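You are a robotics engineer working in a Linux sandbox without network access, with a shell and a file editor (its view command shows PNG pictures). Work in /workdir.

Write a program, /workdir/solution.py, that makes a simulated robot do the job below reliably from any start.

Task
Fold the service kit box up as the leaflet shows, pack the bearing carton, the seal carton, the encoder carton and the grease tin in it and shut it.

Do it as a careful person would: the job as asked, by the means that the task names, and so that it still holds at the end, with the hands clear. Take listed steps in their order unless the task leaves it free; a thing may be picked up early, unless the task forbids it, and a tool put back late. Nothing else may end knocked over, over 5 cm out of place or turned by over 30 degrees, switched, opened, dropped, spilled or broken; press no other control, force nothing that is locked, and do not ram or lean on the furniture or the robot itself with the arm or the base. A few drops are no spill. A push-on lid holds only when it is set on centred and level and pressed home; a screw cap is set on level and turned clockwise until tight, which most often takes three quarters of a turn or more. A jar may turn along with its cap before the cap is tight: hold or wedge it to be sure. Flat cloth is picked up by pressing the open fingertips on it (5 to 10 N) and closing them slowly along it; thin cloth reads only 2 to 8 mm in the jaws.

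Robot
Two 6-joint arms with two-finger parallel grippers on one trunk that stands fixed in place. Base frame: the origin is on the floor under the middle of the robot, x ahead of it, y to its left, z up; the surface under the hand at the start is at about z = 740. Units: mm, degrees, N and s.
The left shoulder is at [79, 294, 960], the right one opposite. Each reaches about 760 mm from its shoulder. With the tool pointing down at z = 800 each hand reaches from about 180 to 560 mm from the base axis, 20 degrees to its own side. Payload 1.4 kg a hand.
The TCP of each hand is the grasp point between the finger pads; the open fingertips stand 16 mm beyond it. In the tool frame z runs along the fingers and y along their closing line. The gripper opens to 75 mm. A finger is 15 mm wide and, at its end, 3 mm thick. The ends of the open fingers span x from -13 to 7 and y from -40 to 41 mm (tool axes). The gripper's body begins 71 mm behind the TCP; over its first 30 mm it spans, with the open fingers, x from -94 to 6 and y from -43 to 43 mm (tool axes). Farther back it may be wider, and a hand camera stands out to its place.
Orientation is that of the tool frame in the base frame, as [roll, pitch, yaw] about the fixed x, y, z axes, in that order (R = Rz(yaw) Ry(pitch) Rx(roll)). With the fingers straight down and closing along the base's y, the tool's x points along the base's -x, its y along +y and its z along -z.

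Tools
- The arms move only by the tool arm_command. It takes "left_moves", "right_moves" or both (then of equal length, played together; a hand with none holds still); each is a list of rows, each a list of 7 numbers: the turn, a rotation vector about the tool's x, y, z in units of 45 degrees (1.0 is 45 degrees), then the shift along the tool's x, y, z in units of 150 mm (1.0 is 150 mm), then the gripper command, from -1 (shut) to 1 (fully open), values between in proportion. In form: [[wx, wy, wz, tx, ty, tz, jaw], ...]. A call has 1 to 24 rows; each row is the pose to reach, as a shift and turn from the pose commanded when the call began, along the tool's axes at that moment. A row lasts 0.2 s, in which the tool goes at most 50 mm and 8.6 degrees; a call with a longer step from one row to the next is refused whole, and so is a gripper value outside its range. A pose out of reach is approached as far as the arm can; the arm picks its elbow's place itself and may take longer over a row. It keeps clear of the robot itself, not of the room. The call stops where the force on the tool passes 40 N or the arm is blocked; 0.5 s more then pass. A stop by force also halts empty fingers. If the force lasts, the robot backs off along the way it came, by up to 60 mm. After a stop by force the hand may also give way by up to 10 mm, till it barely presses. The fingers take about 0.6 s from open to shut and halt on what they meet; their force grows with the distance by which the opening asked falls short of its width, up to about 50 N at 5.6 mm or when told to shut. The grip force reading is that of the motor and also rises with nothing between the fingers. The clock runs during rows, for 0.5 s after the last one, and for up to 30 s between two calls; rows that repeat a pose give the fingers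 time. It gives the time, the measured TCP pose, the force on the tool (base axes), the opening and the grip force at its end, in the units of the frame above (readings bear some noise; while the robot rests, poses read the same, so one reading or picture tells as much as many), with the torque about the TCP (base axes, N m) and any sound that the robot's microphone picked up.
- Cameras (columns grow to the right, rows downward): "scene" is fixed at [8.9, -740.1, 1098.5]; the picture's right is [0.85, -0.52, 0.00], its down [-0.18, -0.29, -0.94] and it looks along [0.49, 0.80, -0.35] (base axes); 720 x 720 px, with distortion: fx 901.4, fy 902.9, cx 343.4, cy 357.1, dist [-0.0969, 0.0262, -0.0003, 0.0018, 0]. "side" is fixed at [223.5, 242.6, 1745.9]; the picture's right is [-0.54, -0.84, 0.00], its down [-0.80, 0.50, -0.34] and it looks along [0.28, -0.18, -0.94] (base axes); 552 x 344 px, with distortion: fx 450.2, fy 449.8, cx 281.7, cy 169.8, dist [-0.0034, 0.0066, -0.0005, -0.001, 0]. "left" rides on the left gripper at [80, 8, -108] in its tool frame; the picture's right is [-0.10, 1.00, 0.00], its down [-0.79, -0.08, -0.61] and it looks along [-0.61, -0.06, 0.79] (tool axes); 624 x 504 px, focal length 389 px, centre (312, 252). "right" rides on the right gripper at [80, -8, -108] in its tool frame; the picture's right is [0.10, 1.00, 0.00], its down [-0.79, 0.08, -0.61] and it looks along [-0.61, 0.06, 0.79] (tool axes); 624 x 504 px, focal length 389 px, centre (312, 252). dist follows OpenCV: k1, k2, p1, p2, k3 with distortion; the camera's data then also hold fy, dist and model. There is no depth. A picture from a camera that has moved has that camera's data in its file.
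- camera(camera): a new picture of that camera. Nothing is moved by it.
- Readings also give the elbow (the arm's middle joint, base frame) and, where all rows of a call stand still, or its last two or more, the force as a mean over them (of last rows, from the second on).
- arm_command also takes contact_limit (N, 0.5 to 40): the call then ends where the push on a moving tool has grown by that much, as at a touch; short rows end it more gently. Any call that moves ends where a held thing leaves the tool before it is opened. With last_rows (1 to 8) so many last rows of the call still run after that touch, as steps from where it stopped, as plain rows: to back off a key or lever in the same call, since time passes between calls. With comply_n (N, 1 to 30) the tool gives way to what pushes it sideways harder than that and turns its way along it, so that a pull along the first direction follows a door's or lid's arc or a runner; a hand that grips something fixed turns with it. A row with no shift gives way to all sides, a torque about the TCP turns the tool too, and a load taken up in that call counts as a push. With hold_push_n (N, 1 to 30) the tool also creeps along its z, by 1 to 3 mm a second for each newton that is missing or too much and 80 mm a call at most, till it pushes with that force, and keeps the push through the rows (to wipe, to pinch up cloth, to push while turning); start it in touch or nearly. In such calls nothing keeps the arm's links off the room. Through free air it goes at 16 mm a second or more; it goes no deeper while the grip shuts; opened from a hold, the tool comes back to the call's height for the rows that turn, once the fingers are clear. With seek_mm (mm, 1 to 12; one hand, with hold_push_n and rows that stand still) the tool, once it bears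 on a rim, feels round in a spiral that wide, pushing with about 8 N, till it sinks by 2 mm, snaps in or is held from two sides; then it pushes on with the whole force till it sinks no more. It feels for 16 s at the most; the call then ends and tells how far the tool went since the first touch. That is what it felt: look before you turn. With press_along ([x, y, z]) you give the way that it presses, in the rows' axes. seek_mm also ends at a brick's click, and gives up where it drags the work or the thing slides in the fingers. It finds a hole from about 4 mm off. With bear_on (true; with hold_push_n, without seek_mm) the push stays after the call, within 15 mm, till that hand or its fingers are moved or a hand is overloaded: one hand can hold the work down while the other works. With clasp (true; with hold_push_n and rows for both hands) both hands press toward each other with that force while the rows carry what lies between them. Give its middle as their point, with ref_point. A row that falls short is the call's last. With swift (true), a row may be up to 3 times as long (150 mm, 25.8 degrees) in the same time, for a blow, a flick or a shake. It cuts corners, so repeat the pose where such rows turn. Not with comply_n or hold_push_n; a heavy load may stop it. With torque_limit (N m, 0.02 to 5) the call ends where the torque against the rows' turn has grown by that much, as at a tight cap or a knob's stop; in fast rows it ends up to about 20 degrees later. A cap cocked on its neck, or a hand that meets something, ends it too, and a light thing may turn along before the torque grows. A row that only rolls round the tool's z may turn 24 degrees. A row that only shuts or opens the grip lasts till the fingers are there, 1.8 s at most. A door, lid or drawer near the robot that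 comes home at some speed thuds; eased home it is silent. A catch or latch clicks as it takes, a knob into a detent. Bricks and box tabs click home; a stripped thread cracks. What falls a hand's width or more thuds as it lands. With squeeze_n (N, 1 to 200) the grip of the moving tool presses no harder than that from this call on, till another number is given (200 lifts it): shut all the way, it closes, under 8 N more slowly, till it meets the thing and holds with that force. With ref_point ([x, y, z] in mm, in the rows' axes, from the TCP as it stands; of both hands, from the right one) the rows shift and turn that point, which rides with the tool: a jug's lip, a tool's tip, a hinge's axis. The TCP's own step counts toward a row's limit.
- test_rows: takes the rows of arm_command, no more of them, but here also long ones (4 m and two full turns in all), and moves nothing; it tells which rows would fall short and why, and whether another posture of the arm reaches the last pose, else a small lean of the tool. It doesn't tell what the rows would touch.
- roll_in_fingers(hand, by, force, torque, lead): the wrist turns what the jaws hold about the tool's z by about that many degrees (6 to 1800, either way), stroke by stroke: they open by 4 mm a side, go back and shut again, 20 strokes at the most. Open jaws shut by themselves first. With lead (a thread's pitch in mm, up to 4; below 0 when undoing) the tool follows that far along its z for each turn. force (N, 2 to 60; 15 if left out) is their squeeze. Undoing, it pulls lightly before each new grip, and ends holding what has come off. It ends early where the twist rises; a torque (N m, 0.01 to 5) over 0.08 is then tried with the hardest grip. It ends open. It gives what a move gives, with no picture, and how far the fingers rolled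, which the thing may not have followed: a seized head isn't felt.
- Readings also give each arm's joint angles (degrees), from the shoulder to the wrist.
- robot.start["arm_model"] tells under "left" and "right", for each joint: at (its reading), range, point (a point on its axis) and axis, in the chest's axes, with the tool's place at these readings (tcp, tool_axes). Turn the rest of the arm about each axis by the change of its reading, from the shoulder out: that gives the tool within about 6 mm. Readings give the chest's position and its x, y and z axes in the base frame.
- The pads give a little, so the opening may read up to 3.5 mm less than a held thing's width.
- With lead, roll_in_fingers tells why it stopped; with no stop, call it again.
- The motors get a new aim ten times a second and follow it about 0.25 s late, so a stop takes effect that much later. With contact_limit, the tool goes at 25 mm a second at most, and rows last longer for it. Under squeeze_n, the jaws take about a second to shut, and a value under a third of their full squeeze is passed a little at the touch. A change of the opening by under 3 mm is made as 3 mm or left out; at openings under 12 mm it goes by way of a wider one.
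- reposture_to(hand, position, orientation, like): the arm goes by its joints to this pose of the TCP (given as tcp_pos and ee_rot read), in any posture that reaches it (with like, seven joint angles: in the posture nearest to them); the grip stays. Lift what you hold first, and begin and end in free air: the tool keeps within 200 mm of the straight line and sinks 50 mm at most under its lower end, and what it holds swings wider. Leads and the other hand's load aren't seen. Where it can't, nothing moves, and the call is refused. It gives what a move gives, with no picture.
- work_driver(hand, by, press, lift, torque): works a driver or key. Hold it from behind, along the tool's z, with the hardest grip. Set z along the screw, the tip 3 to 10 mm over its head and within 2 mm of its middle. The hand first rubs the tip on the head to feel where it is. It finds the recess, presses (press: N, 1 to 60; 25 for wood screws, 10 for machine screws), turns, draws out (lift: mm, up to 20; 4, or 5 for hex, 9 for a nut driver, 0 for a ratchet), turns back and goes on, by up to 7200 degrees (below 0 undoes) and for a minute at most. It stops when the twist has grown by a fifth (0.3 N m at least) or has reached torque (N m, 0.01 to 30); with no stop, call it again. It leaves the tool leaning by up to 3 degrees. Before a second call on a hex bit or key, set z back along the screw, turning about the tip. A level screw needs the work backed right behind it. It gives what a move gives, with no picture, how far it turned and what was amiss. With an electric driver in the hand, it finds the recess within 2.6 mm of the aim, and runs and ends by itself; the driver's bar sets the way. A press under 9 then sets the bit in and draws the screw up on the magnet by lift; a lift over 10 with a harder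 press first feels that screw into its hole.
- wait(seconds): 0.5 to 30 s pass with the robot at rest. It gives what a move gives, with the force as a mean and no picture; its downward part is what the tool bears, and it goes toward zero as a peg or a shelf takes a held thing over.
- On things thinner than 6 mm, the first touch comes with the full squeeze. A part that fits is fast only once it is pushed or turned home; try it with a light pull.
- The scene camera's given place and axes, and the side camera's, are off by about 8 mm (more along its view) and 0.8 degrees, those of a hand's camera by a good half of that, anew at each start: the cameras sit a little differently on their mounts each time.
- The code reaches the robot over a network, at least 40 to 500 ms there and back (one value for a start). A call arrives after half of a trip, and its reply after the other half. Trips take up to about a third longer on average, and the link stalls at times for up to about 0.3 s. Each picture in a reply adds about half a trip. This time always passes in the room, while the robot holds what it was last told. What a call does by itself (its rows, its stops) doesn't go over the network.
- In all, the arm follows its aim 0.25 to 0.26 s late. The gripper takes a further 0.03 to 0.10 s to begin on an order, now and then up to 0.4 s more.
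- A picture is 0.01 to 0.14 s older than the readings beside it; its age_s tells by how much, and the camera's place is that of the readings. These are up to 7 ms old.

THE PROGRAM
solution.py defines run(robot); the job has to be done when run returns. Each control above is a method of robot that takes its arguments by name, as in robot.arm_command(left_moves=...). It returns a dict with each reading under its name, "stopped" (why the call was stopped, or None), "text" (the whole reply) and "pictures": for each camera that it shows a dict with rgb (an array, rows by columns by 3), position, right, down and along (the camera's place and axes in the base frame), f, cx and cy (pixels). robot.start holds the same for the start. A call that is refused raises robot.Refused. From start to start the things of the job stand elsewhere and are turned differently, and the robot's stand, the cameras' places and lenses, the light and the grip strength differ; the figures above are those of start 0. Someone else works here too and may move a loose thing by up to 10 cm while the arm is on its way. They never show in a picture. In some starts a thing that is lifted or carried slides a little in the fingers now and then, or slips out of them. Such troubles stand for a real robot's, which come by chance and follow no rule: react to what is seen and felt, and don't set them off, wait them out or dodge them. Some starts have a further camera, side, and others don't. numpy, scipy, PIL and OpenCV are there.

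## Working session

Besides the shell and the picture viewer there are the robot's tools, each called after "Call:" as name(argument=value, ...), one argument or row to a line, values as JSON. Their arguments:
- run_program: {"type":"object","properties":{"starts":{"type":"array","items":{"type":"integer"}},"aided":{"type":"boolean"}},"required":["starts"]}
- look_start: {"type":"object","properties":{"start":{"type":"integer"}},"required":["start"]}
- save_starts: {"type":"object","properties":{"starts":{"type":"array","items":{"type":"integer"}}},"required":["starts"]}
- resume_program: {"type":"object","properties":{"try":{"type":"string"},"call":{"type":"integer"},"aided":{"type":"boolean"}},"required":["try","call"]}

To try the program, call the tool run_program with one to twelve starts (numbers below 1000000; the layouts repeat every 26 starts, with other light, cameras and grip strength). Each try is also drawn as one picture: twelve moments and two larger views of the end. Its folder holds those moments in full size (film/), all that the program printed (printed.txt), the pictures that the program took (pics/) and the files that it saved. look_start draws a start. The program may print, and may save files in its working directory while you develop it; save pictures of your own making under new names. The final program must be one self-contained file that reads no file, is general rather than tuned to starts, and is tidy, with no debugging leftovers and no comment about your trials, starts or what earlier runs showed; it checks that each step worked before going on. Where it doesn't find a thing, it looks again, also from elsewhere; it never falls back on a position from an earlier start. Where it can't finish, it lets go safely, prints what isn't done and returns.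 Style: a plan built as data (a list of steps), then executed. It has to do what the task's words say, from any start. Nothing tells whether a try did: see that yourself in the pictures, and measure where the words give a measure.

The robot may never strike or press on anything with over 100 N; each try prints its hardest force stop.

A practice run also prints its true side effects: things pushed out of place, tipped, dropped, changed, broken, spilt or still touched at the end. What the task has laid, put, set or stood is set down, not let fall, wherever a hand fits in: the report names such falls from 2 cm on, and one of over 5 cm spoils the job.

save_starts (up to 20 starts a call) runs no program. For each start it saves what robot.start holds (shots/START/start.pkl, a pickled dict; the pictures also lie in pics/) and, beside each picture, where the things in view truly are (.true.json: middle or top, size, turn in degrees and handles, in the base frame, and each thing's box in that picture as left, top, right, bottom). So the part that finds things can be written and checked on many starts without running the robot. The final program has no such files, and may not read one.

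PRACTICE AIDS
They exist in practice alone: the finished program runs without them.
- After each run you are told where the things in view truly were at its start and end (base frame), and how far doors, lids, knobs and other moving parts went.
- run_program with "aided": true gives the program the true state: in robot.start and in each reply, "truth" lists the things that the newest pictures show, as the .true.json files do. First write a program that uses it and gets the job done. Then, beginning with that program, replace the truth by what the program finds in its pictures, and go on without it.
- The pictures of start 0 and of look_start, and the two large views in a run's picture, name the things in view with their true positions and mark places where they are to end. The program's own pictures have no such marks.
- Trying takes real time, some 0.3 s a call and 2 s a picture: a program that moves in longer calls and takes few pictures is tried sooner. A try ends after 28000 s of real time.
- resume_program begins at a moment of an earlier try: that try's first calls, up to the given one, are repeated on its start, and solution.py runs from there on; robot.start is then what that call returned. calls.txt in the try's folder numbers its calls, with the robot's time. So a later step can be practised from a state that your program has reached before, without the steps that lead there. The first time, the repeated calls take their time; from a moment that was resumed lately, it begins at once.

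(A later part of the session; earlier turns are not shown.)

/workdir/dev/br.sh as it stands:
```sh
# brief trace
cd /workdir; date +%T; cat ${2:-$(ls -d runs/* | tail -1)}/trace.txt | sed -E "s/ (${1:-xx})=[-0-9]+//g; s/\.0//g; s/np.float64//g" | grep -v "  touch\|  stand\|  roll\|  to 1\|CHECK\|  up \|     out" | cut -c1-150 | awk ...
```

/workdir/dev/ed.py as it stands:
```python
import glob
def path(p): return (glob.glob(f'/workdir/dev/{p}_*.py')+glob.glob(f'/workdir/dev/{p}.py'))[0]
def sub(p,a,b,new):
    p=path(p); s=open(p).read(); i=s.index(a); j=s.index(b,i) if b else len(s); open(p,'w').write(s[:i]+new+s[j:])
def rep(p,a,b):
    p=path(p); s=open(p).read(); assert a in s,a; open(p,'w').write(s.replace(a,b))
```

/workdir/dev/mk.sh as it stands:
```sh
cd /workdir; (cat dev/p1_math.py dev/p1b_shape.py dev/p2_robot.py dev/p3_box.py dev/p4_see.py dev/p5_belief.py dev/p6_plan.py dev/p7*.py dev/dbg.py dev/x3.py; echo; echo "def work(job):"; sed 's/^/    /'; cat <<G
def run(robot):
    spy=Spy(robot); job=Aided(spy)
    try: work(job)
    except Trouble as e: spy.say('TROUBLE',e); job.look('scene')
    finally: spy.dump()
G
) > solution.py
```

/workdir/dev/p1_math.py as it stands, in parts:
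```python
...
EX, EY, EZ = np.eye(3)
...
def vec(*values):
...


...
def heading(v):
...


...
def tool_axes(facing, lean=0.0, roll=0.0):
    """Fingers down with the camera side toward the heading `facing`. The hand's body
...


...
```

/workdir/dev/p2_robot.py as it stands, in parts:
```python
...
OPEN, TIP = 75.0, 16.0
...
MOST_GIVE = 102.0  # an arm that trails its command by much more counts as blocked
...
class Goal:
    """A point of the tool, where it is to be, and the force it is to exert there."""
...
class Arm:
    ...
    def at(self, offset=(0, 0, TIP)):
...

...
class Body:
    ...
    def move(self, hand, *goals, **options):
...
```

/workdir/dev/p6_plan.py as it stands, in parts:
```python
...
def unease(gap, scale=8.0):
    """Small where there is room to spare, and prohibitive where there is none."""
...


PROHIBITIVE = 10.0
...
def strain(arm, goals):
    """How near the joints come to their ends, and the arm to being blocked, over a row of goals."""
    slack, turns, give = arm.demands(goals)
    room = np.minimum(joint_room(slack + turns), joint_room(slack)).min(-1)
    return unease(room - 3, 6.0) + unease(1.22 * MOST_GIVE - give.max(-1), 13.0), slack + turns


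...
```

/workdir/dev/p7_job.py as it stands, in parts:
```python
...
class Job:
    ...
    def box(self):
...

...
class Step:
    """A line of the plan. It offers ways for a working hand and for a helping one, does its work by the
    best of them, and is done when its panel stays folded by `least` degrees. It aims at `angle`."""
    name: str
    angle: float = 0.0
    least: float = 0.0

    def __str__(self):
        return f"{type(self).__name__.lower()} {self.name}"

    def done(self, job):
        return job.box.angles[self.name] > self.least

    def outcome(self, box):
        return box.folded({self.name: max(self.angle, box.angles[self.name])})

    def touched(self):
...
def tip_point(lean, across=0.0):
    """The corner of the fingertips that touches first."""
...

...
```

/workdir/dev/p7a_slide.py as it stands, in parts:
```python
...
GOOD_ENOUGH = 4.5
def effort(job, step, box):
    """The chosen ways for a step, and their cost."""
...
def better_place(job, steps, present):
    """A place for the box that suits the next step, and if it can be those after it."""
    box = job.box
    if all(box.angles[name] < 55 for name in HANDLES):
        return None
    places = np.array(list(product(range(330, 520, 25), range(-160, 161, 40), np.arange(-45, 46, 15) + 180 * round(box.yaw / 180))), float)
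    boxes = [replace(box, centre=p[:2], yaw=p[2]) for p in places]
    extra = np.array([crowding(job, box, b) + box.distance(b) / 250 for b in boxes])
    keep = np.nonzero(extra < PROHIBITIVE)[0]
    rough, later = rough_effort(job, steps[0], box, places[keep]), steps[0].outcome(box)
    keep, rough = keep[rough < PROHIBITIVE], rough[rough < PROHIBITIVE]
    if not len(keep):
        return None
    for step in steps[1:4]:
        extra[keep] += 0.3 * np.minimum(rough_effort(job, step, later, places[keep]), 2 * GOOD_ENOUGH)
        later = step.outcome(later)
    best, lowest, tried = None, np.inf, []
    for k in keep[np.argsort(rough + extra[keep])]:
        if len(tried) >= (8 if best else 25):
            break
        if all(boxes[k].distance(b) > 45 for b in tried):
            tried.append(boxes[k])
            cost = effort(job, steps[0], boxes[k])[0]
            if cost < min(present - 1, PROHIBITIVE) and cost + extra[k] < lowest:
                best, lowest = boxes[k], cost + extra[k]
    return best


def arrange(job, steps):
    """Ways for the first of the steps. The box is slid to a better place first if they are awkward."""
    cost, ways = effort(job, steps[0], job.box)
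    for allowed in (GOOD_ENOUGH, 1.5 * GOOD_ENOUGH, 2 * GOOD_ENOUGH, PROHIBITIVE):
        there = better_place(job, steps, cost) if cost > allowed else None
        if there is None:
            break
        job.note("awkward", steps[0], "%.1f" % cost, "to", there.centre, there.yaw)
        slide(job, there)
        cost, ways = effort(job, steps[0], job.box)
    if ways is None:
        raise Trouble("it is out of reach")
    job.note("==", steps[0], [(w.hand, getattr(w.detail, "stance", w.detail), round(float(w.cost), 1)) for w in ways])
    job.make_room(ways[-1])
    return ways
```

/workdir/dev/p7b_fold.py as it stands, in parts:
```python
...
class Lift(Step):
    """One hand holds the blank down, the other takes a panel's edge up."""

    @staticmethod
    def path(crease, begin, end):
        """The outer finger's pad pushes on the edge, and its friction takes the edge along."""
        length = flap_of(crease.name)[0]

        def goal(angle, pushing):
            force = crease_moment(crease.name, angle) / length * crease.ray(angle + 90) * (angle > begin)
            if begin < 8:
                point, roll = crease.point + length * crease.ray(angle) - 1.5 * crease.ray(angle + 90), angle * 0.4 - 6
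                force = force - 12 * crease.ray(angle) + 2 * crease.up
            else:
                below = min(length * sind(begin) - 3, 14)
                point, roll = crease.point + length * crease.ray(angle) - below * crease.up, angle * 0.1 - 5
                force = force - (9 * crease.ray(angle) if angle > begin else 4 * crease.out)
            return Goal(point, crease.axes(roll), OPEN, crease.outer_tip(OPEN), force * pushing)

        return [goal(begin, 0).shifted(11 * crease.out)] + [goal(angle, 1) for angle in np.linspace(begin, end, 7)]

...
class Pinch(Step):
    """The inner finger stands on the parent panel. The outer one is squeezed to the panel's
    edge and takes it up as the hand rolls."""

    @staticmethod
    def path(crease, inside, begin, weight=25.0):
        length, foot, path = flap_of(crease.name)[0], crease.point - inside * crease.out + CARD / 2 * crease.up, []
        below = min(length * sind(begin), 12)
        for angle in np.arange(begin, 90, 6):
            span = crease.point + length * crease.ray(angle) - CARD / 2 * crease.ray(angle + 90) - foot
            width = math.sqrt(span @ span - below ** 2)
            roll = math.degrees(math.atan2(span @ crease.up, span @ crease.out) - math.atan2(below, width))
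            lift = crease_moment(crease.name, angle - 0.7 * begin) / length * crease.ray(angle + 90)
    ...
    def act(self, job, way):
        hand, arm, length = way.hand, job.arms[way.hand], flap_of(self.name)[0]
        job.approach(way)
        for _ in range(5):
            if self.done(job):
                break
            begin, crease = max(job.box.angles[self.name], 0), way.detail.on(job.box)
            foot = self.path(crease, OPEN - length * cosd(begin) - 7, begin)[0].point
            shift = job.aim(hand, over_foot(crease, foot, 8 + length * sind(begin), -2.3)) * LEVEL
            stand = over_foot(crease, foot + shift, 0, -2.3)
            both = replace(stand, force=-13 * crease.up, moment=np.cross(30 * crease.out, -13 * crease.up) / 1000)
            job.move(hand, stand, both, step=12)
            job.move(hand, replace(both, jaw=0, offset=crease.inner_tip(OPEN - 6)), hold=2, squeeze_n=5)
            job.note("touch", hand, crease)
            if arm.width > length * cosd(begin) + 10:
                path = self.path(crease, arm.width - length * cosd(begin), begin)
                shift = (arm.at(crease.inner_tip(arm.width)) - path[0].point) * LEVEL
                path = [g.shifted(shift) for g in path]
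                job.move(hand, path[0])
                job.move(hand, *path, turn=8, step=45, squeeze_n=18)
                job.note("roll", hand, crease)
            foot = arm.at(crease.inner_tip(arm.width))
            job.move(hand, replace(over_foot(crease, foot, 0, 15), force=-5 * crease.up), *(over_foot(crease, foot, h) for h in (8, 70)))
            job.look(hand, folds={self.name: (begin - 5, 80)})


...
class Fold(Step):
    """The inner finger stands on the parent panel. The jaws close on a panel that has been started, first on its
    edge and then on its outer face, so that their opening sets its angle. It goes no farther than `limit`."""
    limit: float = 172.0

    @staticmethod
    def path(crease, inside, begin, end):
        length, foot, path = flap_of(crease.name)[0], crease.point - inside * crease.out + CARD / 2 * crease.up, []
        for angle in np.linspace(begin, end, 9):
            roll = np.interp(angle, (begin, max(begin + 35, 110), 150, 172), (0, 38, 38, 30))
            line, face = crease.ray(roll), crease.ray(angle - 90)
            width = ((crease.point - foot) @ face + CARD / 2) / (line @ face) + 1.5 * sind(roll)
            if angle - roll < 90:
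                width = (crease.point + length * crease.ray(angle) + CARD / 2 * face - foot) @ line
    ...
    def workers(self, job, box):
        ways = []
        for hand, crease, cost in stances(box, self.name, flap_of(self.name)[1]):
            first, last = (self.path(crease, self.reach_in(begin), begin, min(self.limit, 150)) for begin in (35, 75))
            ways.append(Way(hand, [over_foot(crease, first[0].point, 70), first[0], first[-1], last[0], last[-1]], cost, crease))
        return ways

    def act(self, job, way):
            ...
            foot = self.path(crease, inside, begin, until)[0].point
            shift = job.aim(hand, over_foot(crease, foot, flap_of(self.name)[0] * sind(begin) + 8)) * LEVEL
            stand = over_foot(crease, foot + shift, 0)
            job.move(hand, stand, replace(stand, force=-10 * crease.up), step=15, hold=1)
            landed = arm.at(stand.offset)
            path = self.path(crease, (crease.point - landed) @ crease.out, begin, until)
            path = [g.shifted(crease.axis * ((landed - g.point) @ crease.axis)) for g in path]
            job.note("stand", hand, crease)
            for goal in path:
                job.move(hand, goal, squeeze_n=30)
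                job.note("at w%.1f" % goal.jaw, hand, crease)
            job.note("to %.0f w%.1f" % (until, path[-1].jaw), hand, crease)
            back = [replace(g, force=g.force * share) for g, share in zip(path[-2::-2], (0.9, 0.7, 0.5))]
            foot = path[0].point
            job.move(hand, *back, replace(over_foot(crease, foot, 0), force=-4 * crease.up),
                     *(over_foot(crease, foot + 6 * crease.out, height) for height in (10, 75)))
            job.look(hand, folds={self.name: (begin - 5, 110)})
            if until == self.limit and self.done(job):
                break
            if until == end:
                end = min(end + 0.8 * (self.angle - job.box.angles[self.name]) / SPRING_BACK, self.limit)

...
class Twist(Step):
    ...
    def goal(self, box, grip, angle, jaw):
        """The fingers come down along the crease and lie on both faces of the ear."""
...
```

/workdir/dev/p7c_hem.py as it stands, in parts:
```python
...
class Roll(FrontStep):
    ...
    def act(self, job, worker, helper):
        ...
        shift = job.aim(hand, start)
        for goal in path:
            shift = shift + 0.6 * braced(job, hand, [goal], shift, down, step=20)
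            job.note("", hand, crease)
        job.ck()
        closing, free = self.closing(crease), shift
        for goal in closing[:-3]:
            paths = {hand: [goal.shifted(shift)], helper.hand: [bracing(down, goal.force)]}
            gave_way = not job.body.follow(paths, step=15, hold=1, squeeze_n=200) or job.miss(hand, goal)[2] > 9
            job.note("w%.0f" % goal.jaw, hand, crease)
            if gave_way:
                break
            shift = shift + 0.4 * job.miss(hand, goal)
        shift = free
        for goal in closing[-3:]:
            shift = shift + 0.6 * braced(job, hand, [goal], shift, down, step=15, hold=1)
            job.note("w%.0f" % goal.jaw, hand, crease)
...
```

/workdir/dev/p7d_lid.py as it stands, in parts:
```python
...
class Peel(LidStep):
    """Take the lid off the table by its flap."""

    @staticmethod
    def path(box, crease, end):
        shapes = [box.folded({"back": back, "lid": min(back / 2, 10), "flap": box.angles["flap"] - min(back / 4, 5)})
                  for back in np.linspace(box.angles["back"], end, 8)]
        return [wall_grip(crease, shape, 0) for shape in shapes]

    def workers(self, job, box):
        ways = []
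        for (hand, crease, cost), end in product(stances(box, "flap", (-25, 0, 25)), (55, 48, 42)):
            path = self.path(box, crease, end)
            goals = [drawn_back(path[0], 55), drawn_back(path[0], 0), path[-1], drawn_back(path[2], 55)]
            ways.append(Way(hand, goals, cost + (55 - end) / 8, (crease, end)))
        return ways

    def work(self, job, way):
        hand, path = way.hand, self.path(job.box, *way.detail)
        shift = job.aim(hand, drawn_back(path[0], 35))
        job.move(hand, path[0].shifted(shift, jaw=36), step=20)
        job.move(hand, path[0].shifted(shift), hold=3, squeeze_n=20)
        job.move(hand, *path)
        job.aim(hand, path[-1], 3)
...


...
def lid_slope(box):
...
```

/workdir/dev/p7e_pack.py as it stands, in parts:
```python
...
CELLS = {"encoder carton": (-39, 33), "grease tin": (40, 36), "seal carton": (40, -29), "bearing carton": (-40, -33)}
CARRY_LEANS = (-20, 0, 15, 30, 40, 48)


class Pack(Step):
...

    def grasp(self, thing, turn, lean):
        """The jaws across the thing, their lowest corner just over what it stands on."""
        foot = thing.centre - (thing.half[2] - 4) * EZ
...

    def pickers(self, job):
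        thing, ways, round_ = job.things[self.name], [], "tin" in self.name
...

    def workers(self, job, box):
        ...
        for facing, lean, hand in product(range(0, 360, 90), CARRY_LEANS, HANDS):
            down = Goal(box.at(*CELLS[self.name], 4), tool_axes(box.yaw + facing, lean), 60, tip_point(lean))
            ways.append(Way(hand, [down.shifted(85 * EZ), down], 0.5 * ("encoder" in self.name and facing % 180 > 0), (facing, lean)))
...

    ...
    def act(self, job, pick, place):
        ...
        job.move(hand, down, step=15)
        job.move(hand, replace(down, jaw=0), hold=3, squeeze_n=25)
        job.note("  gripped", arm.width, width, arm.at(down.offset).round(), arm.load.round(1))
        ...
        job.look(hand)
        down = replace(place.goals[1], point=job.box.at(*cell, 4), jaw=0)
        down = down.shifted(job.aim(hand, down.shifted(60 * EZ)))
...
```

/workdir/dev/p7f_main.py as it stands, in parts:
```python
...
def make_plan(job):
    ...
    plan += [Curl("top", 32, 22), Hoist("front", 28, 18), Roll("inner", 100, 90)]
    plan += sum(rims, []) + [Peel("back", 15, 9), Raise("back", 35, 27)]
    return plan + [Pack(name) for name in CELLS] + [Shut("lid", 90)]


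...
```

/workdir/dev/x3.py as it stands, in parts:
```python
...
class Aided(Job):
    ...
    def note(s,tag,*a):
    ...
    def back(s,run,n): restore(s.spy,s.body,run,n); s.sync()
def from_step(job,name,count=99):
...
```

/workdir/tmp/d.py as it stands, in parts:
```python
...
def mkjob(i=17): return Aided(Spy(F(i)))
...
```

```bash
cd /workdir/dev; python3 - <<'EOF'
from ed import *
rep('p7b','''            for goal in path:
                job.move(hand, goal, squeeze_n=30)
                job.note("at w%.1f" % goal.jaw, hand, crease)
''','''            for part in (path[:1], path[1:3], path[3:5], path[5:7], path[7:]):
                job.move(hand, *part, step=20, turn=4, squeeze_n=30)
                job.note("at w%.1f" % part[-1].jaw, hand, crease)
''')
rep('p7b','first[0], first[-1], last[0], last[-1]]','first[0], first[5], first[-1], last[0], last[-1]]')
rep('p6','unease(1.22 * MOST_GIVE - give.max(-1), 13.0)','unease(1.22 * MOST_GIVE - give.max(-1), 20.0)')
rep('p7','''    least: float = 0.0

''','''    least: float = 0.0
    comfort = 4.5  # the cost of its ways above which a better place for the box is sought

''')
rep('p7b','''    limit: float = 172.0
''','''    limit: float = 172.0
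    comfort = 1.4
''')
rep('p7b','''edge and takes it up as the hand rolls."""
''','''edge and takes it up as the hand rolls."""
    comfort = 2.2
''')
rep('p7a','''    for allowed in (GOOD_ENOUGH, 1.5 * GOOD_ENOUGH, 2 * GOOD_ENOUGH, PROHIBITIVE):
        there = better_place(job, steps, cost) if cost > allowed else None''','''    for allowed in steps[0].comfort + vec(0, 2, 4, 5):
        there = better_place(job, steps, cost) if cost > allowed else None''')
rep('p7a','cost < min(present - 1, PROHIBITIVE)','cost < min(0.75 * present, PROHIBITIVE)')
EOF
cd ..; cat > tmp/body.txt <<'E'
job.back('083',335)
from_step(job,'pinch wing+')
E
bash dev/mk.sh < tmp/body.txt; cd tmp; time python3 -c "
from d import *
job=mkjob(); job.back('083',335)
S=[Pinch('wing+',35,30),Fold('wing+',92,85),Pinch('wing-',35,30),Fold('wing-',92,85),Pinch('flap',35,30),Fold('flap',66,56)]
f=lambda b:[(round(c,1),w and w[0].detail.stance) for c,w in (effort(job,s,b) for s in S)]
print(f(job.box)); b=better_place(job,S,5); print(b.centre,b.yaw,f(b))
for c,y in (((394,-106),2),((340,-40),0),((340,-40),20),((340,-40),-20)): print(c,y,f(replace(job.box,centre=vec(*c),yaw=y)))
" | sed 's/np.float64//g'
```

```text
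[((3.0), (205, -1, -10)), ((2.3), (205, -1, -10)), ((0.9), (205, 1, 15)), ((2.2), (205, -1, -10)), ((0.4), (-30, -1, 15)), ((0.3), (-30, -1, 15))]
[380. -80.] 15.0 [((0.6), (250, -1, 0)), ((0.6), (228, -1, 0)), (20.0, None), (20.0, None), ((0.5), (30, -1, 0)), ((0.6), (30, -1, 0))]
(394, -106) 2 [((1.5), (250, -1, 0)), ((1.3), (250, -1, 0)), ((1.2), (250, 1, 0)), ((0.5), (250, 1, 15)), ((0.4), (0, -1, 15)), ((0.3), (0, -1, 15))]
(340, -40) 0 [((0.9), (228, -1, 0)), ((1.0), (205, -1, 0)), (20.0, None), ((4.4), (228, -1, -25)), ((0.4), (0, -1, 0)), ((0.3), (30, -1, 15))]
(340, -40) 20 [((0.6), (205, -1, 0)), (20.0, None), (20.0, None), (20.0, None), ((3.2), (30, -1, -10)), ((1.3), (30, -1, -10))]
(340, -40) -20 [((3.1), (250, 1, -10)), ((2.5), (250, 1, -10)), ((0.9), (250, -1, 15)), ((2.6), (250, 1, -10)), ((0.4), (-30, -1, 15)), ((0.3), (-30, -1, 15))]
real	0m10.666s
user	0m10.505s
sys	0m0.304s
```

Call:
resume_program(
  try="083_start17",
  call=335,
  aided=true,
)

```text
start 17: the program ran to its end; ended at 1090 s after 217 calls; force stops 1, the hardest at 40 N; side effects: none; picture: runs/088_start17/film.png
truly, at the start (base frame, mm): service kit box middle [391.0, -77.0, 741.0], turned 0.0 degrees; bearing carton middle [302.0, -438.0, 748.0], turned 109.0 degrees; service kit box inside top [391.0, -75.0, 743.0], turned 0.0 degrees; seal carton middle [438.0, -441.0, 748.0], turned -105.0 degrees; encoder carton middle [551.0, 367.0, 749.0], turned 67.0 degrees; grease tin middle [265.0, 311.0, 749.0], turned 45.0 degrees; service kit box left back ear middle [273.0, 31.0, 741.0], turned to 0.0 degrees (shut 90.0, open 0.0); service kit box left lid wing middle [284.0, 138.0, 741.0], turned to 0.0 degrees (shut 90.0, open 0.0); service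 kit box back wall middle [391.0, 31.0, 741.0], turned to -0.0 degrees (shut 90.0, open 0.0); service kit box left side middle [272.0, -76.0, 741.0], turned to 0.0 degrees (shut 90.0, open 0.0); service kit box lid middle [391.0, 134.0, 741.0], turned to 0.0 degrees (shut 90.0, open 0.0); service kit box left front ear middle [272.0, -184.0, 741.0], turned to -0.0 degrees (shut 90.0, open 0.0); service kit box front wall middle [390.0, -185.0, 741.0], turned to -0.0 degrees (shut 90.0, open 0.0); service kit box wall top middle [390.0, -215.0, 741.0], turned to -0.0 degrees (shut 90.0, open 0.0); service kit box inner wall middle [390.0, -244.0, 741.0], turned to -0.0 degrees (shut 90.0, open 0.0); service kit box lid flap middle [391.0, 233.0, 741.0], turned to 0.0 degrees (shut 90.0, open 0.0)
truly, at the end (base frame, mm): service kit box middle [456.0, -45.0, 741.0], turned 14.0 degrees; bearing carton middle [302.0, -438.0, 748.0], turned 109.0 degrees; service kit box inside top [455.0, -43.0, 743.0], turned 14.0 degrees; seal carton middle [438.0, -441.0, 748.0], turned -105.0 degrees; encoder carton middle [551.0, 367.0, 749.0], turned 67.0 degrees; grease tin middle [265.0, 311.0, 749.0], turned 45.0 degrees; service kit box wall top middle [475.0, -121.0, 795.0], turned to 79.4 degrees (shut 90.0, open 0.0); service kit box inner wall middle [474.0, -117.0, 770.0], turned to 99.7 degrees (shut 90.0, open 0.0); service kit box front wall middle [475.0, -124.0, 768.0], turned to 89.6 degrees (shut 90.0, open 0.0); service kit box lid flap middle [387.0, 229.0, 819.0], turned to 64.5 degrees (shut 90.0, open 0.0); service kit box left side middle [367.0, -67.0, 768.0], turned to 90.3 degrees (shut 90.0, open 0.0); service kit box lid middle [405.0, 156.0, 773.0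], turned to 10.5 degrees (shut 90.0, open 0.0); service kit box right side middle [545.0, -22.0, 768.0], turned to 88.8 degrees (shut 90.0, open 0.0); service kit box left lid wing middle [320.0, 132.0, 793.0], turned to 86.4 degrees (shut 90.0, open 0.0); service kit box right lid wing middle [491.0, 174.0, 793.0], turned to 88.1 degrees (shut 90.0, open 0.0); service kit box left back ear middle [376.0, 17.0, 768.0], turned to 88.0 degrees (shut 90.0, open 0.0)
truly, parts that move: service kit box left back ear turns from 90 (shut) to 0 (open) degrees: 0 at the start, 0 to 88.8 on the way, 88 at the end; service kit box left lid wing turns from 90 (shut) to 0 (open) degrees: 0 at the start, 0 to 169.2 on the way, 86.4 at the end; service kit box back wall turns from 90 (shut) to 0 (open) degrees: -0 at the start, -1.2 to 0.4 on the way, -0 at the end; service kit box left side turns from 90 (shut) to 0 (open) degrees: 0 at the start, 0 to 90.5 on the way, 90.3 at the end; service kit box lid turns from 90 (shut) to 0 (open) degrees: 0 at the start, 0 to 30.9 on the way, 10.5 at the end; service kit box left front ear turns from 90 (shut) to 0 (open) degrees: -0 at the start, -0 to 89.6 on the way, 89.6 at the end; service kit box front wall turns from 90 (shut) to 0 (open) degrees: -0 at the start, -0 to 90.4 on the way, 89.6 at the end; service kit box wall top turns from 90 (shut) to 0 (open) degrees: -0 at the start, -0 to 80.5 on the way, 79.4 at the end
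pinch wing-: stopped in row 10 (left hand): the force on the tool passed its limit at 40 N (the readings are from after the stop); the commanded pose is now the measured one
```

```bash
cd /workdir; sed -i 's/|  up /|  up \\|   at w/' dev/br.sh; bash dev/br.sh 'lbe|rbe|lfe|rfe|ls|rs|fw|wt|iw'
```

```text
06:25:03
335 awkward pinch wing+ 3 to [380. -80.] 15
335 slide right side- (0, -1, 15) 0.1
338 look box [388, -13, 741] -10 0 t=788/10
349 == pinch wing+ [('left', (250, -1, 0), 0.6)]
360 look rlw=21 box [385, -78, 742] 16 0 t=818/25
369 look rlw=33 box [381, -85, 742] 18 0 t=831/31
369 == fold wing+ [('left', (205, -1, 0), 0.6)]
383 look rlw=62 box [379, -87, 742] 19 0 t=851/41
394 look rlw=80 box [378, -87, 742] 19 0 t=866/48
405 look rlw=89 box [377, -87, 742] 19 0 t=880/56
405 awkward pinch wing- 20 to [455. -40.] 15
405 slide left side- (0, 1, 15) 0.1
418 == pinch wing- [('left', (205, 1, 0), 0.6)]
429 look llw=14 rlw=88 box [449, -39, 742] 16 0 t=919/81
438 look llw=24 rlw=88 box [451, -39, 742] 15 0 t=932/87
445    ! stopped in row 10 (left hand): the force on the tool passed its limit at 40 N (the readings are from after the stop); the commanded pose is n
445 TROUBLE pinch wing- stopped in row 10 (left hand): the force on the tool passed its limit at 40 N (the readings are from after the stop); the comm
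448 look llw=32 rlw=88 box [454, -38, 742] 14 0 t=945/94
452 == fold wing- [('left', (250, 1, 15), 0.4)]
465 look llw=60 rlw=88 box [454, -39, 742] 14 0 t=968/104
476 look llw=78 rlw=88 box [454, -38, 742] 14 0 t=983/111
487 look llw=86 rlw=88 box [454, -38, 742] 14 0 t=997/118
487 == pinch flap [('left', (-30, -1, 0), 0.4)]
498 look llw=86 lf=18 rlw=88 box [455, -39, 742] 14 0 t=1012/125
507 look llw=86 lf=38 rlw=88 box [455, -41, 741] 14 0 t=1026/131
507 == fold flap [('left', (-30, -1, 15), 0.3)]
520 look llw=86 lf=61 rlw=88 box [455, -41, 741] 14 0 t=1041/139
531 look llw=86 lf=66 rlw=88 box [455, -40, 742] 14 0 t=1056/146
531 == peel back [('left', (<<run_path>.Crease object at 0x7f888c3e9a90>, 48), 1.5), ('right', (0, 1, 15), 0.1)]
552 look llw=86 bw=9 l=10 lf=64 rlw=88 box [456, -45, 741] 14 0 t=1090/167
552 LEFT ['peel back', 'raise back', 'pack encoder carton', 'pack grease tin', 'pack seal carton', 'pack bearing carton', 'shut lid']
```

```bash
cd /workdir/dev; python3 - <<'EOF'
from ed import *
rep('p7b','''                job.move(hand, *path, turn=8, step=45, squeeze_n=18)
''','''                job.body.move(hand, *path, turn=8, step=45, squeeze_n=18)
''')
sub('p7b','            for part in (path[:1], path[1:3]','            foot = path[0].point','''            back = []
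            for part in (path[:1], path[1:3], path[3:5], path[5:7], path[7:]):
                if not job.body.move(hand, *part, step=20, turn=4, squeeze_n=30):
                    break
                job.note("at w%.1f" % part[-1].jaw, hand, crease)
                back = [replace(part[0], force=0.75 * part[0].force)] + back[:2]
''')
rep('p7d','''    """Take the lid off the table by its flap."""

''','''    """Take the lid off the table by its flap."""

    def done(self, job):
        return lid_slope(job.box) > self.least

''')
rep('p7f','Peel("back", 15, 9)','Peel("back", 15, 11)')
rep('p7a','getattr(w.detail, "stance", w.detail), round','getattr(w.detail, "stance", None) or str(w.detail)[-24:], round')
EOF
cd ..; cat > tmp/body.txt <<'E'
job.back('088',531)
from_step(job,'peel back')
E
bash dev/mk.sh < tmp/body.txt; python3 -c "import solution"
```

```text
(no output)
```

Call:
resume_program(
  try="088_start17",
  call=531,
  aided=true,
)

```text
start 17: the program ran to its end; ended at 1178 s after 78 calls; force stops 1, the hardest at 40 N; side effects: sk grease on the floor; sk grease was dropped, not set down; picture: runs/089_start17/film.png
truly, at the start (base frame, mm): service kit box middle [391.0, -77.0, 741.0], turned 0.0 degrees; bearing carton middle [302.0, -438.0, 748.0], turned 109.0 degrees; service kit box inside top [391.0, -75.0, 743.0], turned 0.0 degrees; seal carton middle [438.0, -441.0, 748.0], turned -105.0 degrees; encoder carton middle [551.0, 367.0, 749.0], turned 67.0 degrees; grease tin middle [265.0, 311.0, 749.0], turned 45.0 degrees; service kit box left back ear middle [273.0, 31.0, 741.0], turned to 0.0 degrees (shut 90.0, open 0.0); service kit box left lid wing middle [284.0, 138.0, 741.0], turned to 0.0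 degrees (shut 90.0, open 0.0); service kit box back wall middle [391.0, 31.0, 741.0], turned to -0.0 degrees (shut 90.0, open 0.0); service kit box left side middle [272.0, -76.0, 741.0], turned to 0.0 degrees (shut 90.0, open 0.0); service kit box lid middle [391.0, 134.0, 741.0], turned to 0.0 degrees (shut 90.0, open 0.0); service kit box left front ear middle [272.0, -184.0, 741.0], turned to -0.0 degrees (shut 90.0, open 0.0); service kit box front wall middle [390.0, -185.0, 741.0], turned to -0.0 degrees (shut 90.0, open 0.0); service kit box wall top middle [390.0, -215.0, 741.0], turned to -0.0 degrees (shut 90.0, open 0.0); service kit box inner wall middle [390.0, -244.0, 741.0], turned to -0.0 degrees (shut 90.0, open 0.0); service kit box lid flap middle [391.0, 233.0, 741.0], turned to 0.0 degrees (shut 90.0, open 0.0)
truly, at the end (base frame, mm): service kit box middle [457.0, -47.0, 741.0], turned 14.0 degrees; bearing carton middle [302.0, -438.0, 748.0], turned 109.0 degrees; service kit box inside top [456.0, -45.0, 743.0], turned 14.0 degrees; seal carton middle [438.0, -441.0, 748.0], turned -105.0 degrees; encoder carton middle [410.0, -23.0, 752.0], turned -76.0 degrees; grease tin middle [67.0, 624.0, 22.0], turned -73.0 degrees; service kit box lid flap middle [400.0, 180.0, 893.0], turned to 64.6 degrees (shut 90.0, open 0.0); service kit box lid middle [412.0, 132.0, 820.0], turned to 12.2 degrees (shut 90.0, open 0.0); service kit box left lid wing middle [329.0, 99.0, 837.0], turned to 86.3 degrees (shut 90.0, open 0.0); service kit box right lid wing middle [500.0, 142.0, 837.0], turned to 88.1 degrees (shut 90.0, open 0.0); service kit box wall top middle [476.0, -123.0, 795.0], turned to 79.0 degrees (shut 90.0, open 0.0); service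 kit box front wall middle [477.0, -126.0, 768.0], turned to 89.6 degrees (shut 90.0, open 0.0); service kit box inner wall middle [475.0, -119.0, 770.0], turned to 100.1 degrees (shut 90.0, open 0.0); service kit box left side middle [368.0, -69.0, 768.0], turned to 90.2 degrees (shut 90.0, open 0.0); service kit box back wall middle [432.0, 55.0, 755.0], turned to 30.4 degrees (shut 90.0, open 0.0); service kit box left back ear middle [378.0, 15.0, 768.0], turned to 89.1 degrees (shut 90.0, open 0.0)
truly, parts that move: service kit box left back ear turns from 90 (shut) to 0 (open) degrees: 0 at the start, 0 to 89.1 on the way, 89.1 at the end; service kit box left lid wing turns from 90 (shut) to 0 (open) degrees: 0 at the start, 0 to 169.2 on the way, 86.3 at the end; service kit box back wall turns from 90 (shut) to 0 (open) degrees: -0 at the start, -1.2 to 84 on the way, 30.4 at the end; service kit box left side turns from 90 (shut) to 0 (open) degrees: 0 at the start, 0 to 90.5 on the way, 90.2 at the end; service kit box lid turns from 90 (shut) to 0 (open) degrees: 0 at the start, 0 to 30.6 on the way, 12.2 at the end; service kit box left front ear turns from 90 (shut) to 0 (open) degrees: -0 at the start, -0 to 89.7 on the way, 89.6 at the end; service kit box front wall turns from 90 (shut) to 0 (open) degrees: -0 at the start, -0 to 90.4 on the way, 89.6 at the end; service kit box wall top turns from 90 (shut) to 0 (open) degrees: -0 at the start, -0 to 80.7 on the way, 79 at the end
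pack grease tin: stopped in row 3 (left hand): the held thing left the tool; the commanded pose is now the measured one
```

```bash
cd /workdir; bash dev/br.sh 'lbe|rbe|lfe|rfe|ls|rs|fw|wt|iw'
```

```text
06:28:42
531 == peel back [('left', ' at 0x7fbef2069770>, 48)', 1.5), ('right', (0, 1, 15), 0.1)]
533 look llw=86 lf=66 rlw=88 box [455, -40, 742] 14 0 t=1060/3
552 look llw=86 bw=9 l=10 lf=65 rlw=88 box [455, -44, 741] 14 0 t=1090/22
552 == raise back [('left', (0, -1, 10), 0.5), ('right', (-40, 1, 15), 0.1)]
562 look llw=86 bw=7 l=10 lf=65 rlw=88 box [457, -47, 741] 14 0 t=1104/30
567   slope 30 [-2.  0.  2.] [ 3.  2. -3.] llw=86 bw=16 l=16 lf=65 rlw=88 box [457, -47, 742] 14 0
568   slope 50 [-2. -1.  3.] [ 2.  2. -4.] llw=86 bw=29 l=26 lf=65 rlw=88 box [457, -47, 742] 14 1
569   slope 70 [-2. -2.  4.] [ 2.  2. -2.] llw=86 bw=46 l=31 lf=65 rlw=88 box [457, -47, 742] 14 1
570   slope 88 [-0. -0.  2.] [-6.  2.  1.] llw=86 bw=67 l=28 lf=65 rlw=88 box [457, -47, 742] 14 1
571   slope 104 [1. 1. 2.] [-6.  3.  2.] llw=86 bw=84 l=26 lf=65 rlw=88 box [457, -47, 742] 14 0
574 look llw=86 bw=30 l=12 lf=65 rlw=88 box [457, -47, 741] 14 0 t=1119/40
574 == pack encoder carton [('left', '0, 15, (46))', 0), ('left', '(90, 15)', 1.7)]
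581   gripped 45.4 46 [553. 367. 741.] [ 0.1  1.1 -0.3]
589   set 45.4 [-2.  4. -3.] [-6.1  5.8  4.1]
592   at [-40.  34.   9.]
592 == pack grease tin [('left', '5, 15, (46))', 0), ('left', '(90, 15)', 1.3)]
600   gripped 44.5 46 [267. 312. 745.] [0.4 0.  0.7]
601    ! stopped in row 3 (left hand): the held thing left the tool; the commanded pose is now the measured one
601 TROUBLE pack grease tin stopped in row 3 (left hand): the held thing left the tool; the commanded pose is now the measured one
602    ! heard: thud, thud
609 LEFT ['pack grease tin', 'pack seal carton', 'pack bearing carton', 'shut lid']
```

```bash
cd /workdir/dev; python3 - <<'EOF'
from ed import *
sub('p7e','    def grasp(self, thing, turn, lean):','    def pickers','''    @staticmethod
    def astride(foot, facing, lean, jaw):
        """The middle of the pads over a place, and the fingertips just clear of it."""
        axes = tool_axes(facing, lean)
        return Goal(foot + (3.5 + (axes @ (PAD - tip_point(lean)))[2]) * EZ, axes, jaw, PAD)

    def grasp(self, thing, turn, lean):
        return self.astride(thing.centre - thing.half[2] * EZ, heading(thing.axes[:, 0]) + turn, lean, OPEN)

''')
rep('p7e','CARRY_LEANS = (-20, 0, 15, 30, 40, 48)','CARRY_LEANS = (-20, 0, 15, 30, 40, 48)\nPAD = vec(-1, 0, 9)')
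rep('p7e','down = Goal(box.at(*CELLS[self.name], 4), tool_axes(box.yaw + facing, lean), 60, tip_point(lean))','down = self.astride(box.at(*CELLS[self.name]), box.yaw + facing, lean, 60)')
rep('p7e','down = replace(place.goals[1], point=job.box.at(*cell, 4), jaw=0)','down = self.astride(job.box.at(*cell), job.box.yaw + place.detail[0], lean, 0)')
rep('p7e','squeeze_n=25','squeeze_n=20')
EOF
cd ..; cat > tmp/body.txt <<'E'
job.back('089',592)
from_step(job,'pack grease tin')
E
bash dev/mk.sh < tmp/body.txt; python3 -c "import solution"
```

```text
(no output)
```

Call:
resume_program(
  try="089_start17",
  call=592,
  aided=true,
)

```text
start 17: the program ran to its end; ended at 1274 s after 87 calls; force stops 0; side effects: none; picture: runs/090_start17/film.png
truly, at the start (base frame, mm): service kit box middle [391.0, -77.0, 741.0], turned 0.0 degrees; bearing carton middle [302.0, -438.0, 748.0], turned 109.0 degrees; service kit box inside top [391.0, -75.0, 743.0], turned 0.0 degrees; seal carton middle [438.0, -441.0, 748.0], turned -105.0 degrees; encoder carton middle [551.0, 367.0, 749.0], turned 67.0 degrees; grease tin middle [265.0, 311.0, 749.0], turned 45.0 degrees; service kit box left back ear middle [273.0, 31.0, 741.0], turned to 0.0 degrees (shut 90.0, open 0.0); service kit box left lid wing middle [284.0, 138.0, 741.0], turned to 0.0 degrees (shut 90.0, open 0.0); service kit box back wall middle [391.0, 31.0, 741.0], turned to -0.0 degrees (shut 90.0, open 0.0); service kit box left side middle [272.0, -76.0, 741.0], turned to 0.0 degrees (shut 90.0, open 0.0); service kit box lid middle [391.0, 134.0, 741.0], turned to 0.0 degrees (shut 90.0, open 0.0); service kit box left front ear middle [272.0, -184.0, 741.0], turned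 to -0.0 degrees (shut 90.0, open 0.0); service kit box front wall middle [390.0, -185.0, 741.0], turned to -0.0 degrees (shut 90.0, open 0.0); service kit box wall top middle [390.0, -215.0, 741.0], turned to -0.0 degrees (shut 90.0, open 0.0); service kit box inner wall middle [390.0, -244.0, 741.0], turned to -0.0 degrees (shut 90.0, open 0.0); service kit box lid flap middle [391.0, 233.0, 741.0], turned to 0.0 degrees (shut 90.0, open 0.0)
truly, at the end (base frame, mm): service kit box middle [457.0, -43.0, 741.0], turned 14.0 degrees; bearing carton middle [425.0, -88.0, 751.0], turned -77.0 degrees; service kit box inside top [456.0, -41.0, 743.0], turned 14.0 degrees; seal carton middle [497.0, -67.0, 751.0], turned 14.0 degrees; encoder carton middle [410.0, -19.0, 752.0], turned -77.0 degrees; grease tin middle [487.0, 0.0, 752.0], turned -122.0 degrees; service kit box wall top middle [475.0, -119.0, 795.0], turned to 79.0 degrees (shut 90.0, open 0.0); service kit box front wall middle [476.0, -122.0, 768.0], turned to 89.6 degrees (shut 90.0, open 0.0); service kit box inner wall middle [474.0, -116.0, 770.0], turned to 100.1 degrees (shut 90.0, open 0.0); service kit box lid flap middle [473.0, -111.0, 767.0], turned to 85.6 degrees (shut 90.0, open 0.0); service kit box back wall middle [437.0, 37.0, 768.0], turned to 87.7 degrees (shut 90.0, open 0.0); service kit box lid middle [455.0, -36.0, 792.0], turned to 94.3 degrees (shut 90.0, open 0.0); service kit box left back ear middle [378.0, 19.0, 768.0], turned to 89.5 degrees (shut 90.0, open 0.0); service kit box right back ear middle [499.0, 48.0, 768.0], turned to 89.5 degrees (shut 90.0, open 0.0); service kit box left lid wing middle [370.0, -59.0, 771.0], turned to 88.1 degrees (shut 90.0, open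 0.0); service kit box right lid wing middle [541.0, -18.0, 771.0], turned to 88.1 degrees (shut 90.0, open 0.0)
truly, parts that move: service kit box left back ear turns from 90 (shut) to 0 (open) degrees: 0 at the start, 0 to 90 on the way, 89.5 at the end; service kit box left lid wing turns from 90 (shut) to 0 (open) degrees: 0 at the start, 0 to 88.3 on the way, 88.1 at the end; service kit box back wall turns from 90 (shut) to 0 (open) degrees: -0 at the start, -0 to 90.5 on the way, 87.7 at the end; service kit box left side turns from 90 (shut) to 0 (open) degrees: 0 at the start, 0 to 90.4 on the way, 90.2 at the end; service kit box lid turns from 90 (shut) to 0 (open) degrees: 0 at the start, 0 to 94.3 on the way, 94.3 at the end; service kit box left front ear turns from 90 (shut) to 0 (open) degrees: -0 at the start, -0 to 89.6 on the way, 89.6 at the end; service kit box front wall turns from 90 (shut) to 0 (open) degrees: -0 at the start, -0 to 90.4 on the way, 89.6 at the end; service kit box wall top turns from 90 (shut) to 0 (open) degrees: -0 at the start, -0 to 80.7 on the way, 79 at the end
```

```bash
cd /workdir; bash dev/br.sh 'lbe|rbe|lfe|rfe|ls|rs|fw|wt|iw'
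```

```text
06:31:10
592 == pack grease tin [('left', '5, 15, (46))', 0), ('left', '(90, 15)', 1.2)]
595 look llw=86 bw=30 l=12 lf=65 rlw=88 box [457, -47, 741] 14 0 t=1155/3
600   gripped 44.8 46 [266. 311. 754.] [-0.3 -0.1  0.3]
608   set 44.8 [-1.  2. 10.] [-5.9  3.7  6.2]
611   at [40. 35.  9.]
611 == pack seal carton [('right', '0, 15, (50))', 0), ('right', '(270, 15)', 1.8)]
618   gripped 49 50 [ 438. -441.  750.] [0.  0.8 1.4]
625   set 49 [-5. -3.  4.] [-3.9 -2.3  5.5]
628   at [ 34. -33.   8.]
628 == pack bearing carton [('right', '(0, 0, (44))', 0), ('right', '(270, 0)', 1.5)]
635   gripped 43.5 44 [ 302. -438.  752.] [ 1.7 -0.5 -0.5]
640   set 43.5 [-1. -1.  7.] [2.1 2.9 6.7]
643   at [-40. -35.   8.]
643 == shut lid [('left', (0, -1, 10), 0.5), ('right', 'None', 1.4)]
656   slope 50 [1. 1. 2.] [-1.  2.  0.] llw=86 bw=39 l=14 lf=65 rlw=88 box [458, -45, 741] 14 0
657   slope 70 [2. 1. 2.] [-0.  0. -2.] llw=86 bw=57 l=16 lf=65 rlw=88 box [458, -45, 741] 14 0
658   slope 88 [2. 2. 1.] [-2.  2.  1.] llw=86 bw=73 l=19 lf=64 rlw=88 box [458, -45, 741] 14 0
659   slope 104 [1. 2. 1.] [-5.  2.  2.] llw=86 bw=88 l=21 lf=64 rlw=88 box [458, -45, 741] 14 0
660   slope 120 [0. 3. 0.] [-4.  3.  2.] llw=86 bw=90 l=30 lf=64 rlw=88 box [458, -45, 741] 14 0
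661   slope 135 [-0.  3. -1.] [-4.  2.  2.] llw=87 bw=90 l=43 lf=64 rlw=88 box [458, -45, 741] 14 0
662 look llw=87 bw=90 l=43 lf=64 rlw=88 box [458, -45, 741] 14 0 t=1256/48
664   slope 144 [-1.  2. -2.] [-3.  1.  4.] llw=88 bw=90 l=52 lf=64 rlw=88 box [458, -45, 741] 14 0
665   slope 150 [-1.  3. -1.] [-5.  2.  4.] llw=88 bw=90 l=61 lf=64 rlw=88 box [458, -45, 741] 14 0
666   slope 155 [-2.  3.  0.] [-2.  1.  5.] llw=88 bw=90 l=67 lf=64 rlw=88 box [458, -45, 741] 14 0
669   tuck 155 76 [array([0., 1., 2.]), array([-2.,  4.,  1.])] llw=88 bw=90 l=67 lf=74 rlw=88 box [458, -45, 741] 14 0
670   tuck 155 90 [array([-1.,  1.,  2.]), array([-3.,  4.,  2.])] llw=88 bw=89 l=69 lf=82 rlw=88 box [458, -45, 741] 14 0
671   tuck 156 104 [array([-0., -1., -0.]), array([-2.,  3.,  3.])] llw=88 bw=86 l=76 lf=90 rlw=88 box [457, -43, 741] 14 0
672   tuck 160 103 [array([-1., -3., -4.]), array([-2.,  1.,  4.])] llw=88 bw=86 l=76 lf=92 rlw=88 box [457, -43, 741] 14 0
673   tuck 164 101 [array([ 1., -4., -5.]), array([-1., -0.,  5.])] llw=88 bw=86 l=81 lf=93 rlw=88 box [457, -43, 741] 14 0
674   tuck 168 98 [array([ 2., -5., -5.]), array([-0., -2.,  7.])] llw=88 bw=87 l=86 lf=92 rlw=88 box [457, -43, 741] 14 0
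675   tuck 171 96 [array([ 2., -6., -5.]), array([ 0., -3.,  9.])] llw=88 bw=88 l=90 lf=90 rlw=88 box [457, -43, 741] 14 0
679 look llw=88 bw=88 l=94 lf=86 rlw=88 box [457, -43, 741] 14 0 t=1274/58
679 LEFT []
```

```bash
cd /workdir; cat dev/sheet.py | head -16; for r in 077 078 083 088 089 090; do echo -n "$r: "; ls runs/${r}_start17/ | grep snap | sed 's/snap_//; s/.pkl//' | sort -n | tr '\n' ' '; echo; done
cat > dev/snaps.py <<'E'
import sys,pickle,glob,cv2,numpy as np
def load(s):
    r,n=s.split('@'); return pickle.load(open(glob.glob(f'/workdir/runs/{r}_*')[0]+f'/snap_{n}.pkl','rb'))
def sheet(ims,out,cols=4,w=400):
    h=int(w*504/624); ims=[cv2.resize(i,(w,h),interpolation=cv2.INTER_AREA) for i in ims]; ims+=[ims[0]*0]*(-len(ims)%cols)
    cv2.imwrite(out,np.vstack([np.hstack(ims[k:k+cols]) for k in range(0,len(ims),cols)])[...,::-1])
if __name__=='__main__':
    ims=[]
    for s in sys.argv[1:]:
        c,p,T,q=load(s); im=np.ascontiguousarray(p['rgb']); cv2.putText(im,s+' '+c,(5,25),0,.8,(255,255,0),2); ims.append(im)
    sheet(ims,'/workdir/tmp/sheet.png')
E
```

```text
import sys,glob,cv2,numpy as np,re
run=sorted(glob.glob(f'/workdir/runs/{sys.argv[1]}*'))[-1]; pat=sys.argv[2] if len(sys.argv)>2 else ''
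lo=int(sys.argv[3]) if len(sys.argv)>3 else 1; hi=int(sys.argv[4]) if len(sys.argv)>4 else 99999
W=int(sys.argv[5]) if len(sys.argv)>5 else 600; C=int(sys.argv[6]) if len(sys.argv)>6 else 3
fs=[f for f in glob.glob(run+'/pics/*.png') if re.search(pat,f.split('/')[-1]) and lo<=int(f.split('/')[-1].split('_')[0])<=hi]
fs.sort(key=lambda f:int(f.split('/')[-1].split('_')[0]))
ims=[]
for f in fs:
    im=cv2.imread(f); s=W/im.shape[1]; im=cv2.resize(im,None,fx=s,fy=s,interpolation=cv2.INTER_AREA); im=im[:,:W]
    cv2.putText(im,f.split('/')[-1][:-4],(5,18),0,0.6,(0,255,255),2); ims.append(im)
rows=[]
for i in range(0,len(ims),C):
    r=ims[i:i+C]; H=max(x.shape[0] for x in r); o=np.zeros((H,W*C,3),np.uint8)
    for k,x in enumerate(r): o[:x.shape[0],k*W:k*W+x.shape[1]]=x
    rows.append(o)
cv2.imwrite('/workdir/tmp/s.png',np.vstack(rows)); print(run,len(ims))
077: 3 6 14 15 18 21 29 38 42 49 56 63 65 76 78 81 89 98 102 108 114 120 127 129 140 142 146 156 159 162 172 176 187 189 192 202 205 208 218 221 224 231 238 245 252 259 266 269 272 279 286 293 300 307 314 317 320 327 334 341 348 355 362 
078: 222 233 236 239 249 259 263 271 273 276 287 291 300 302 305 335 338 341 370 373 376 405 
083: 304 307 335 
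088: 338 349 351 360 369 372 383 394 405 407 418 420 429 438 448 454 465 476 487 489 498 507 509 520 531 533 541 552 
089: 533 541 552 554 562 574 577 585 592 595 605 
090: 595 604 611 614 621 628 630 638 643 645 651 662 679 
```

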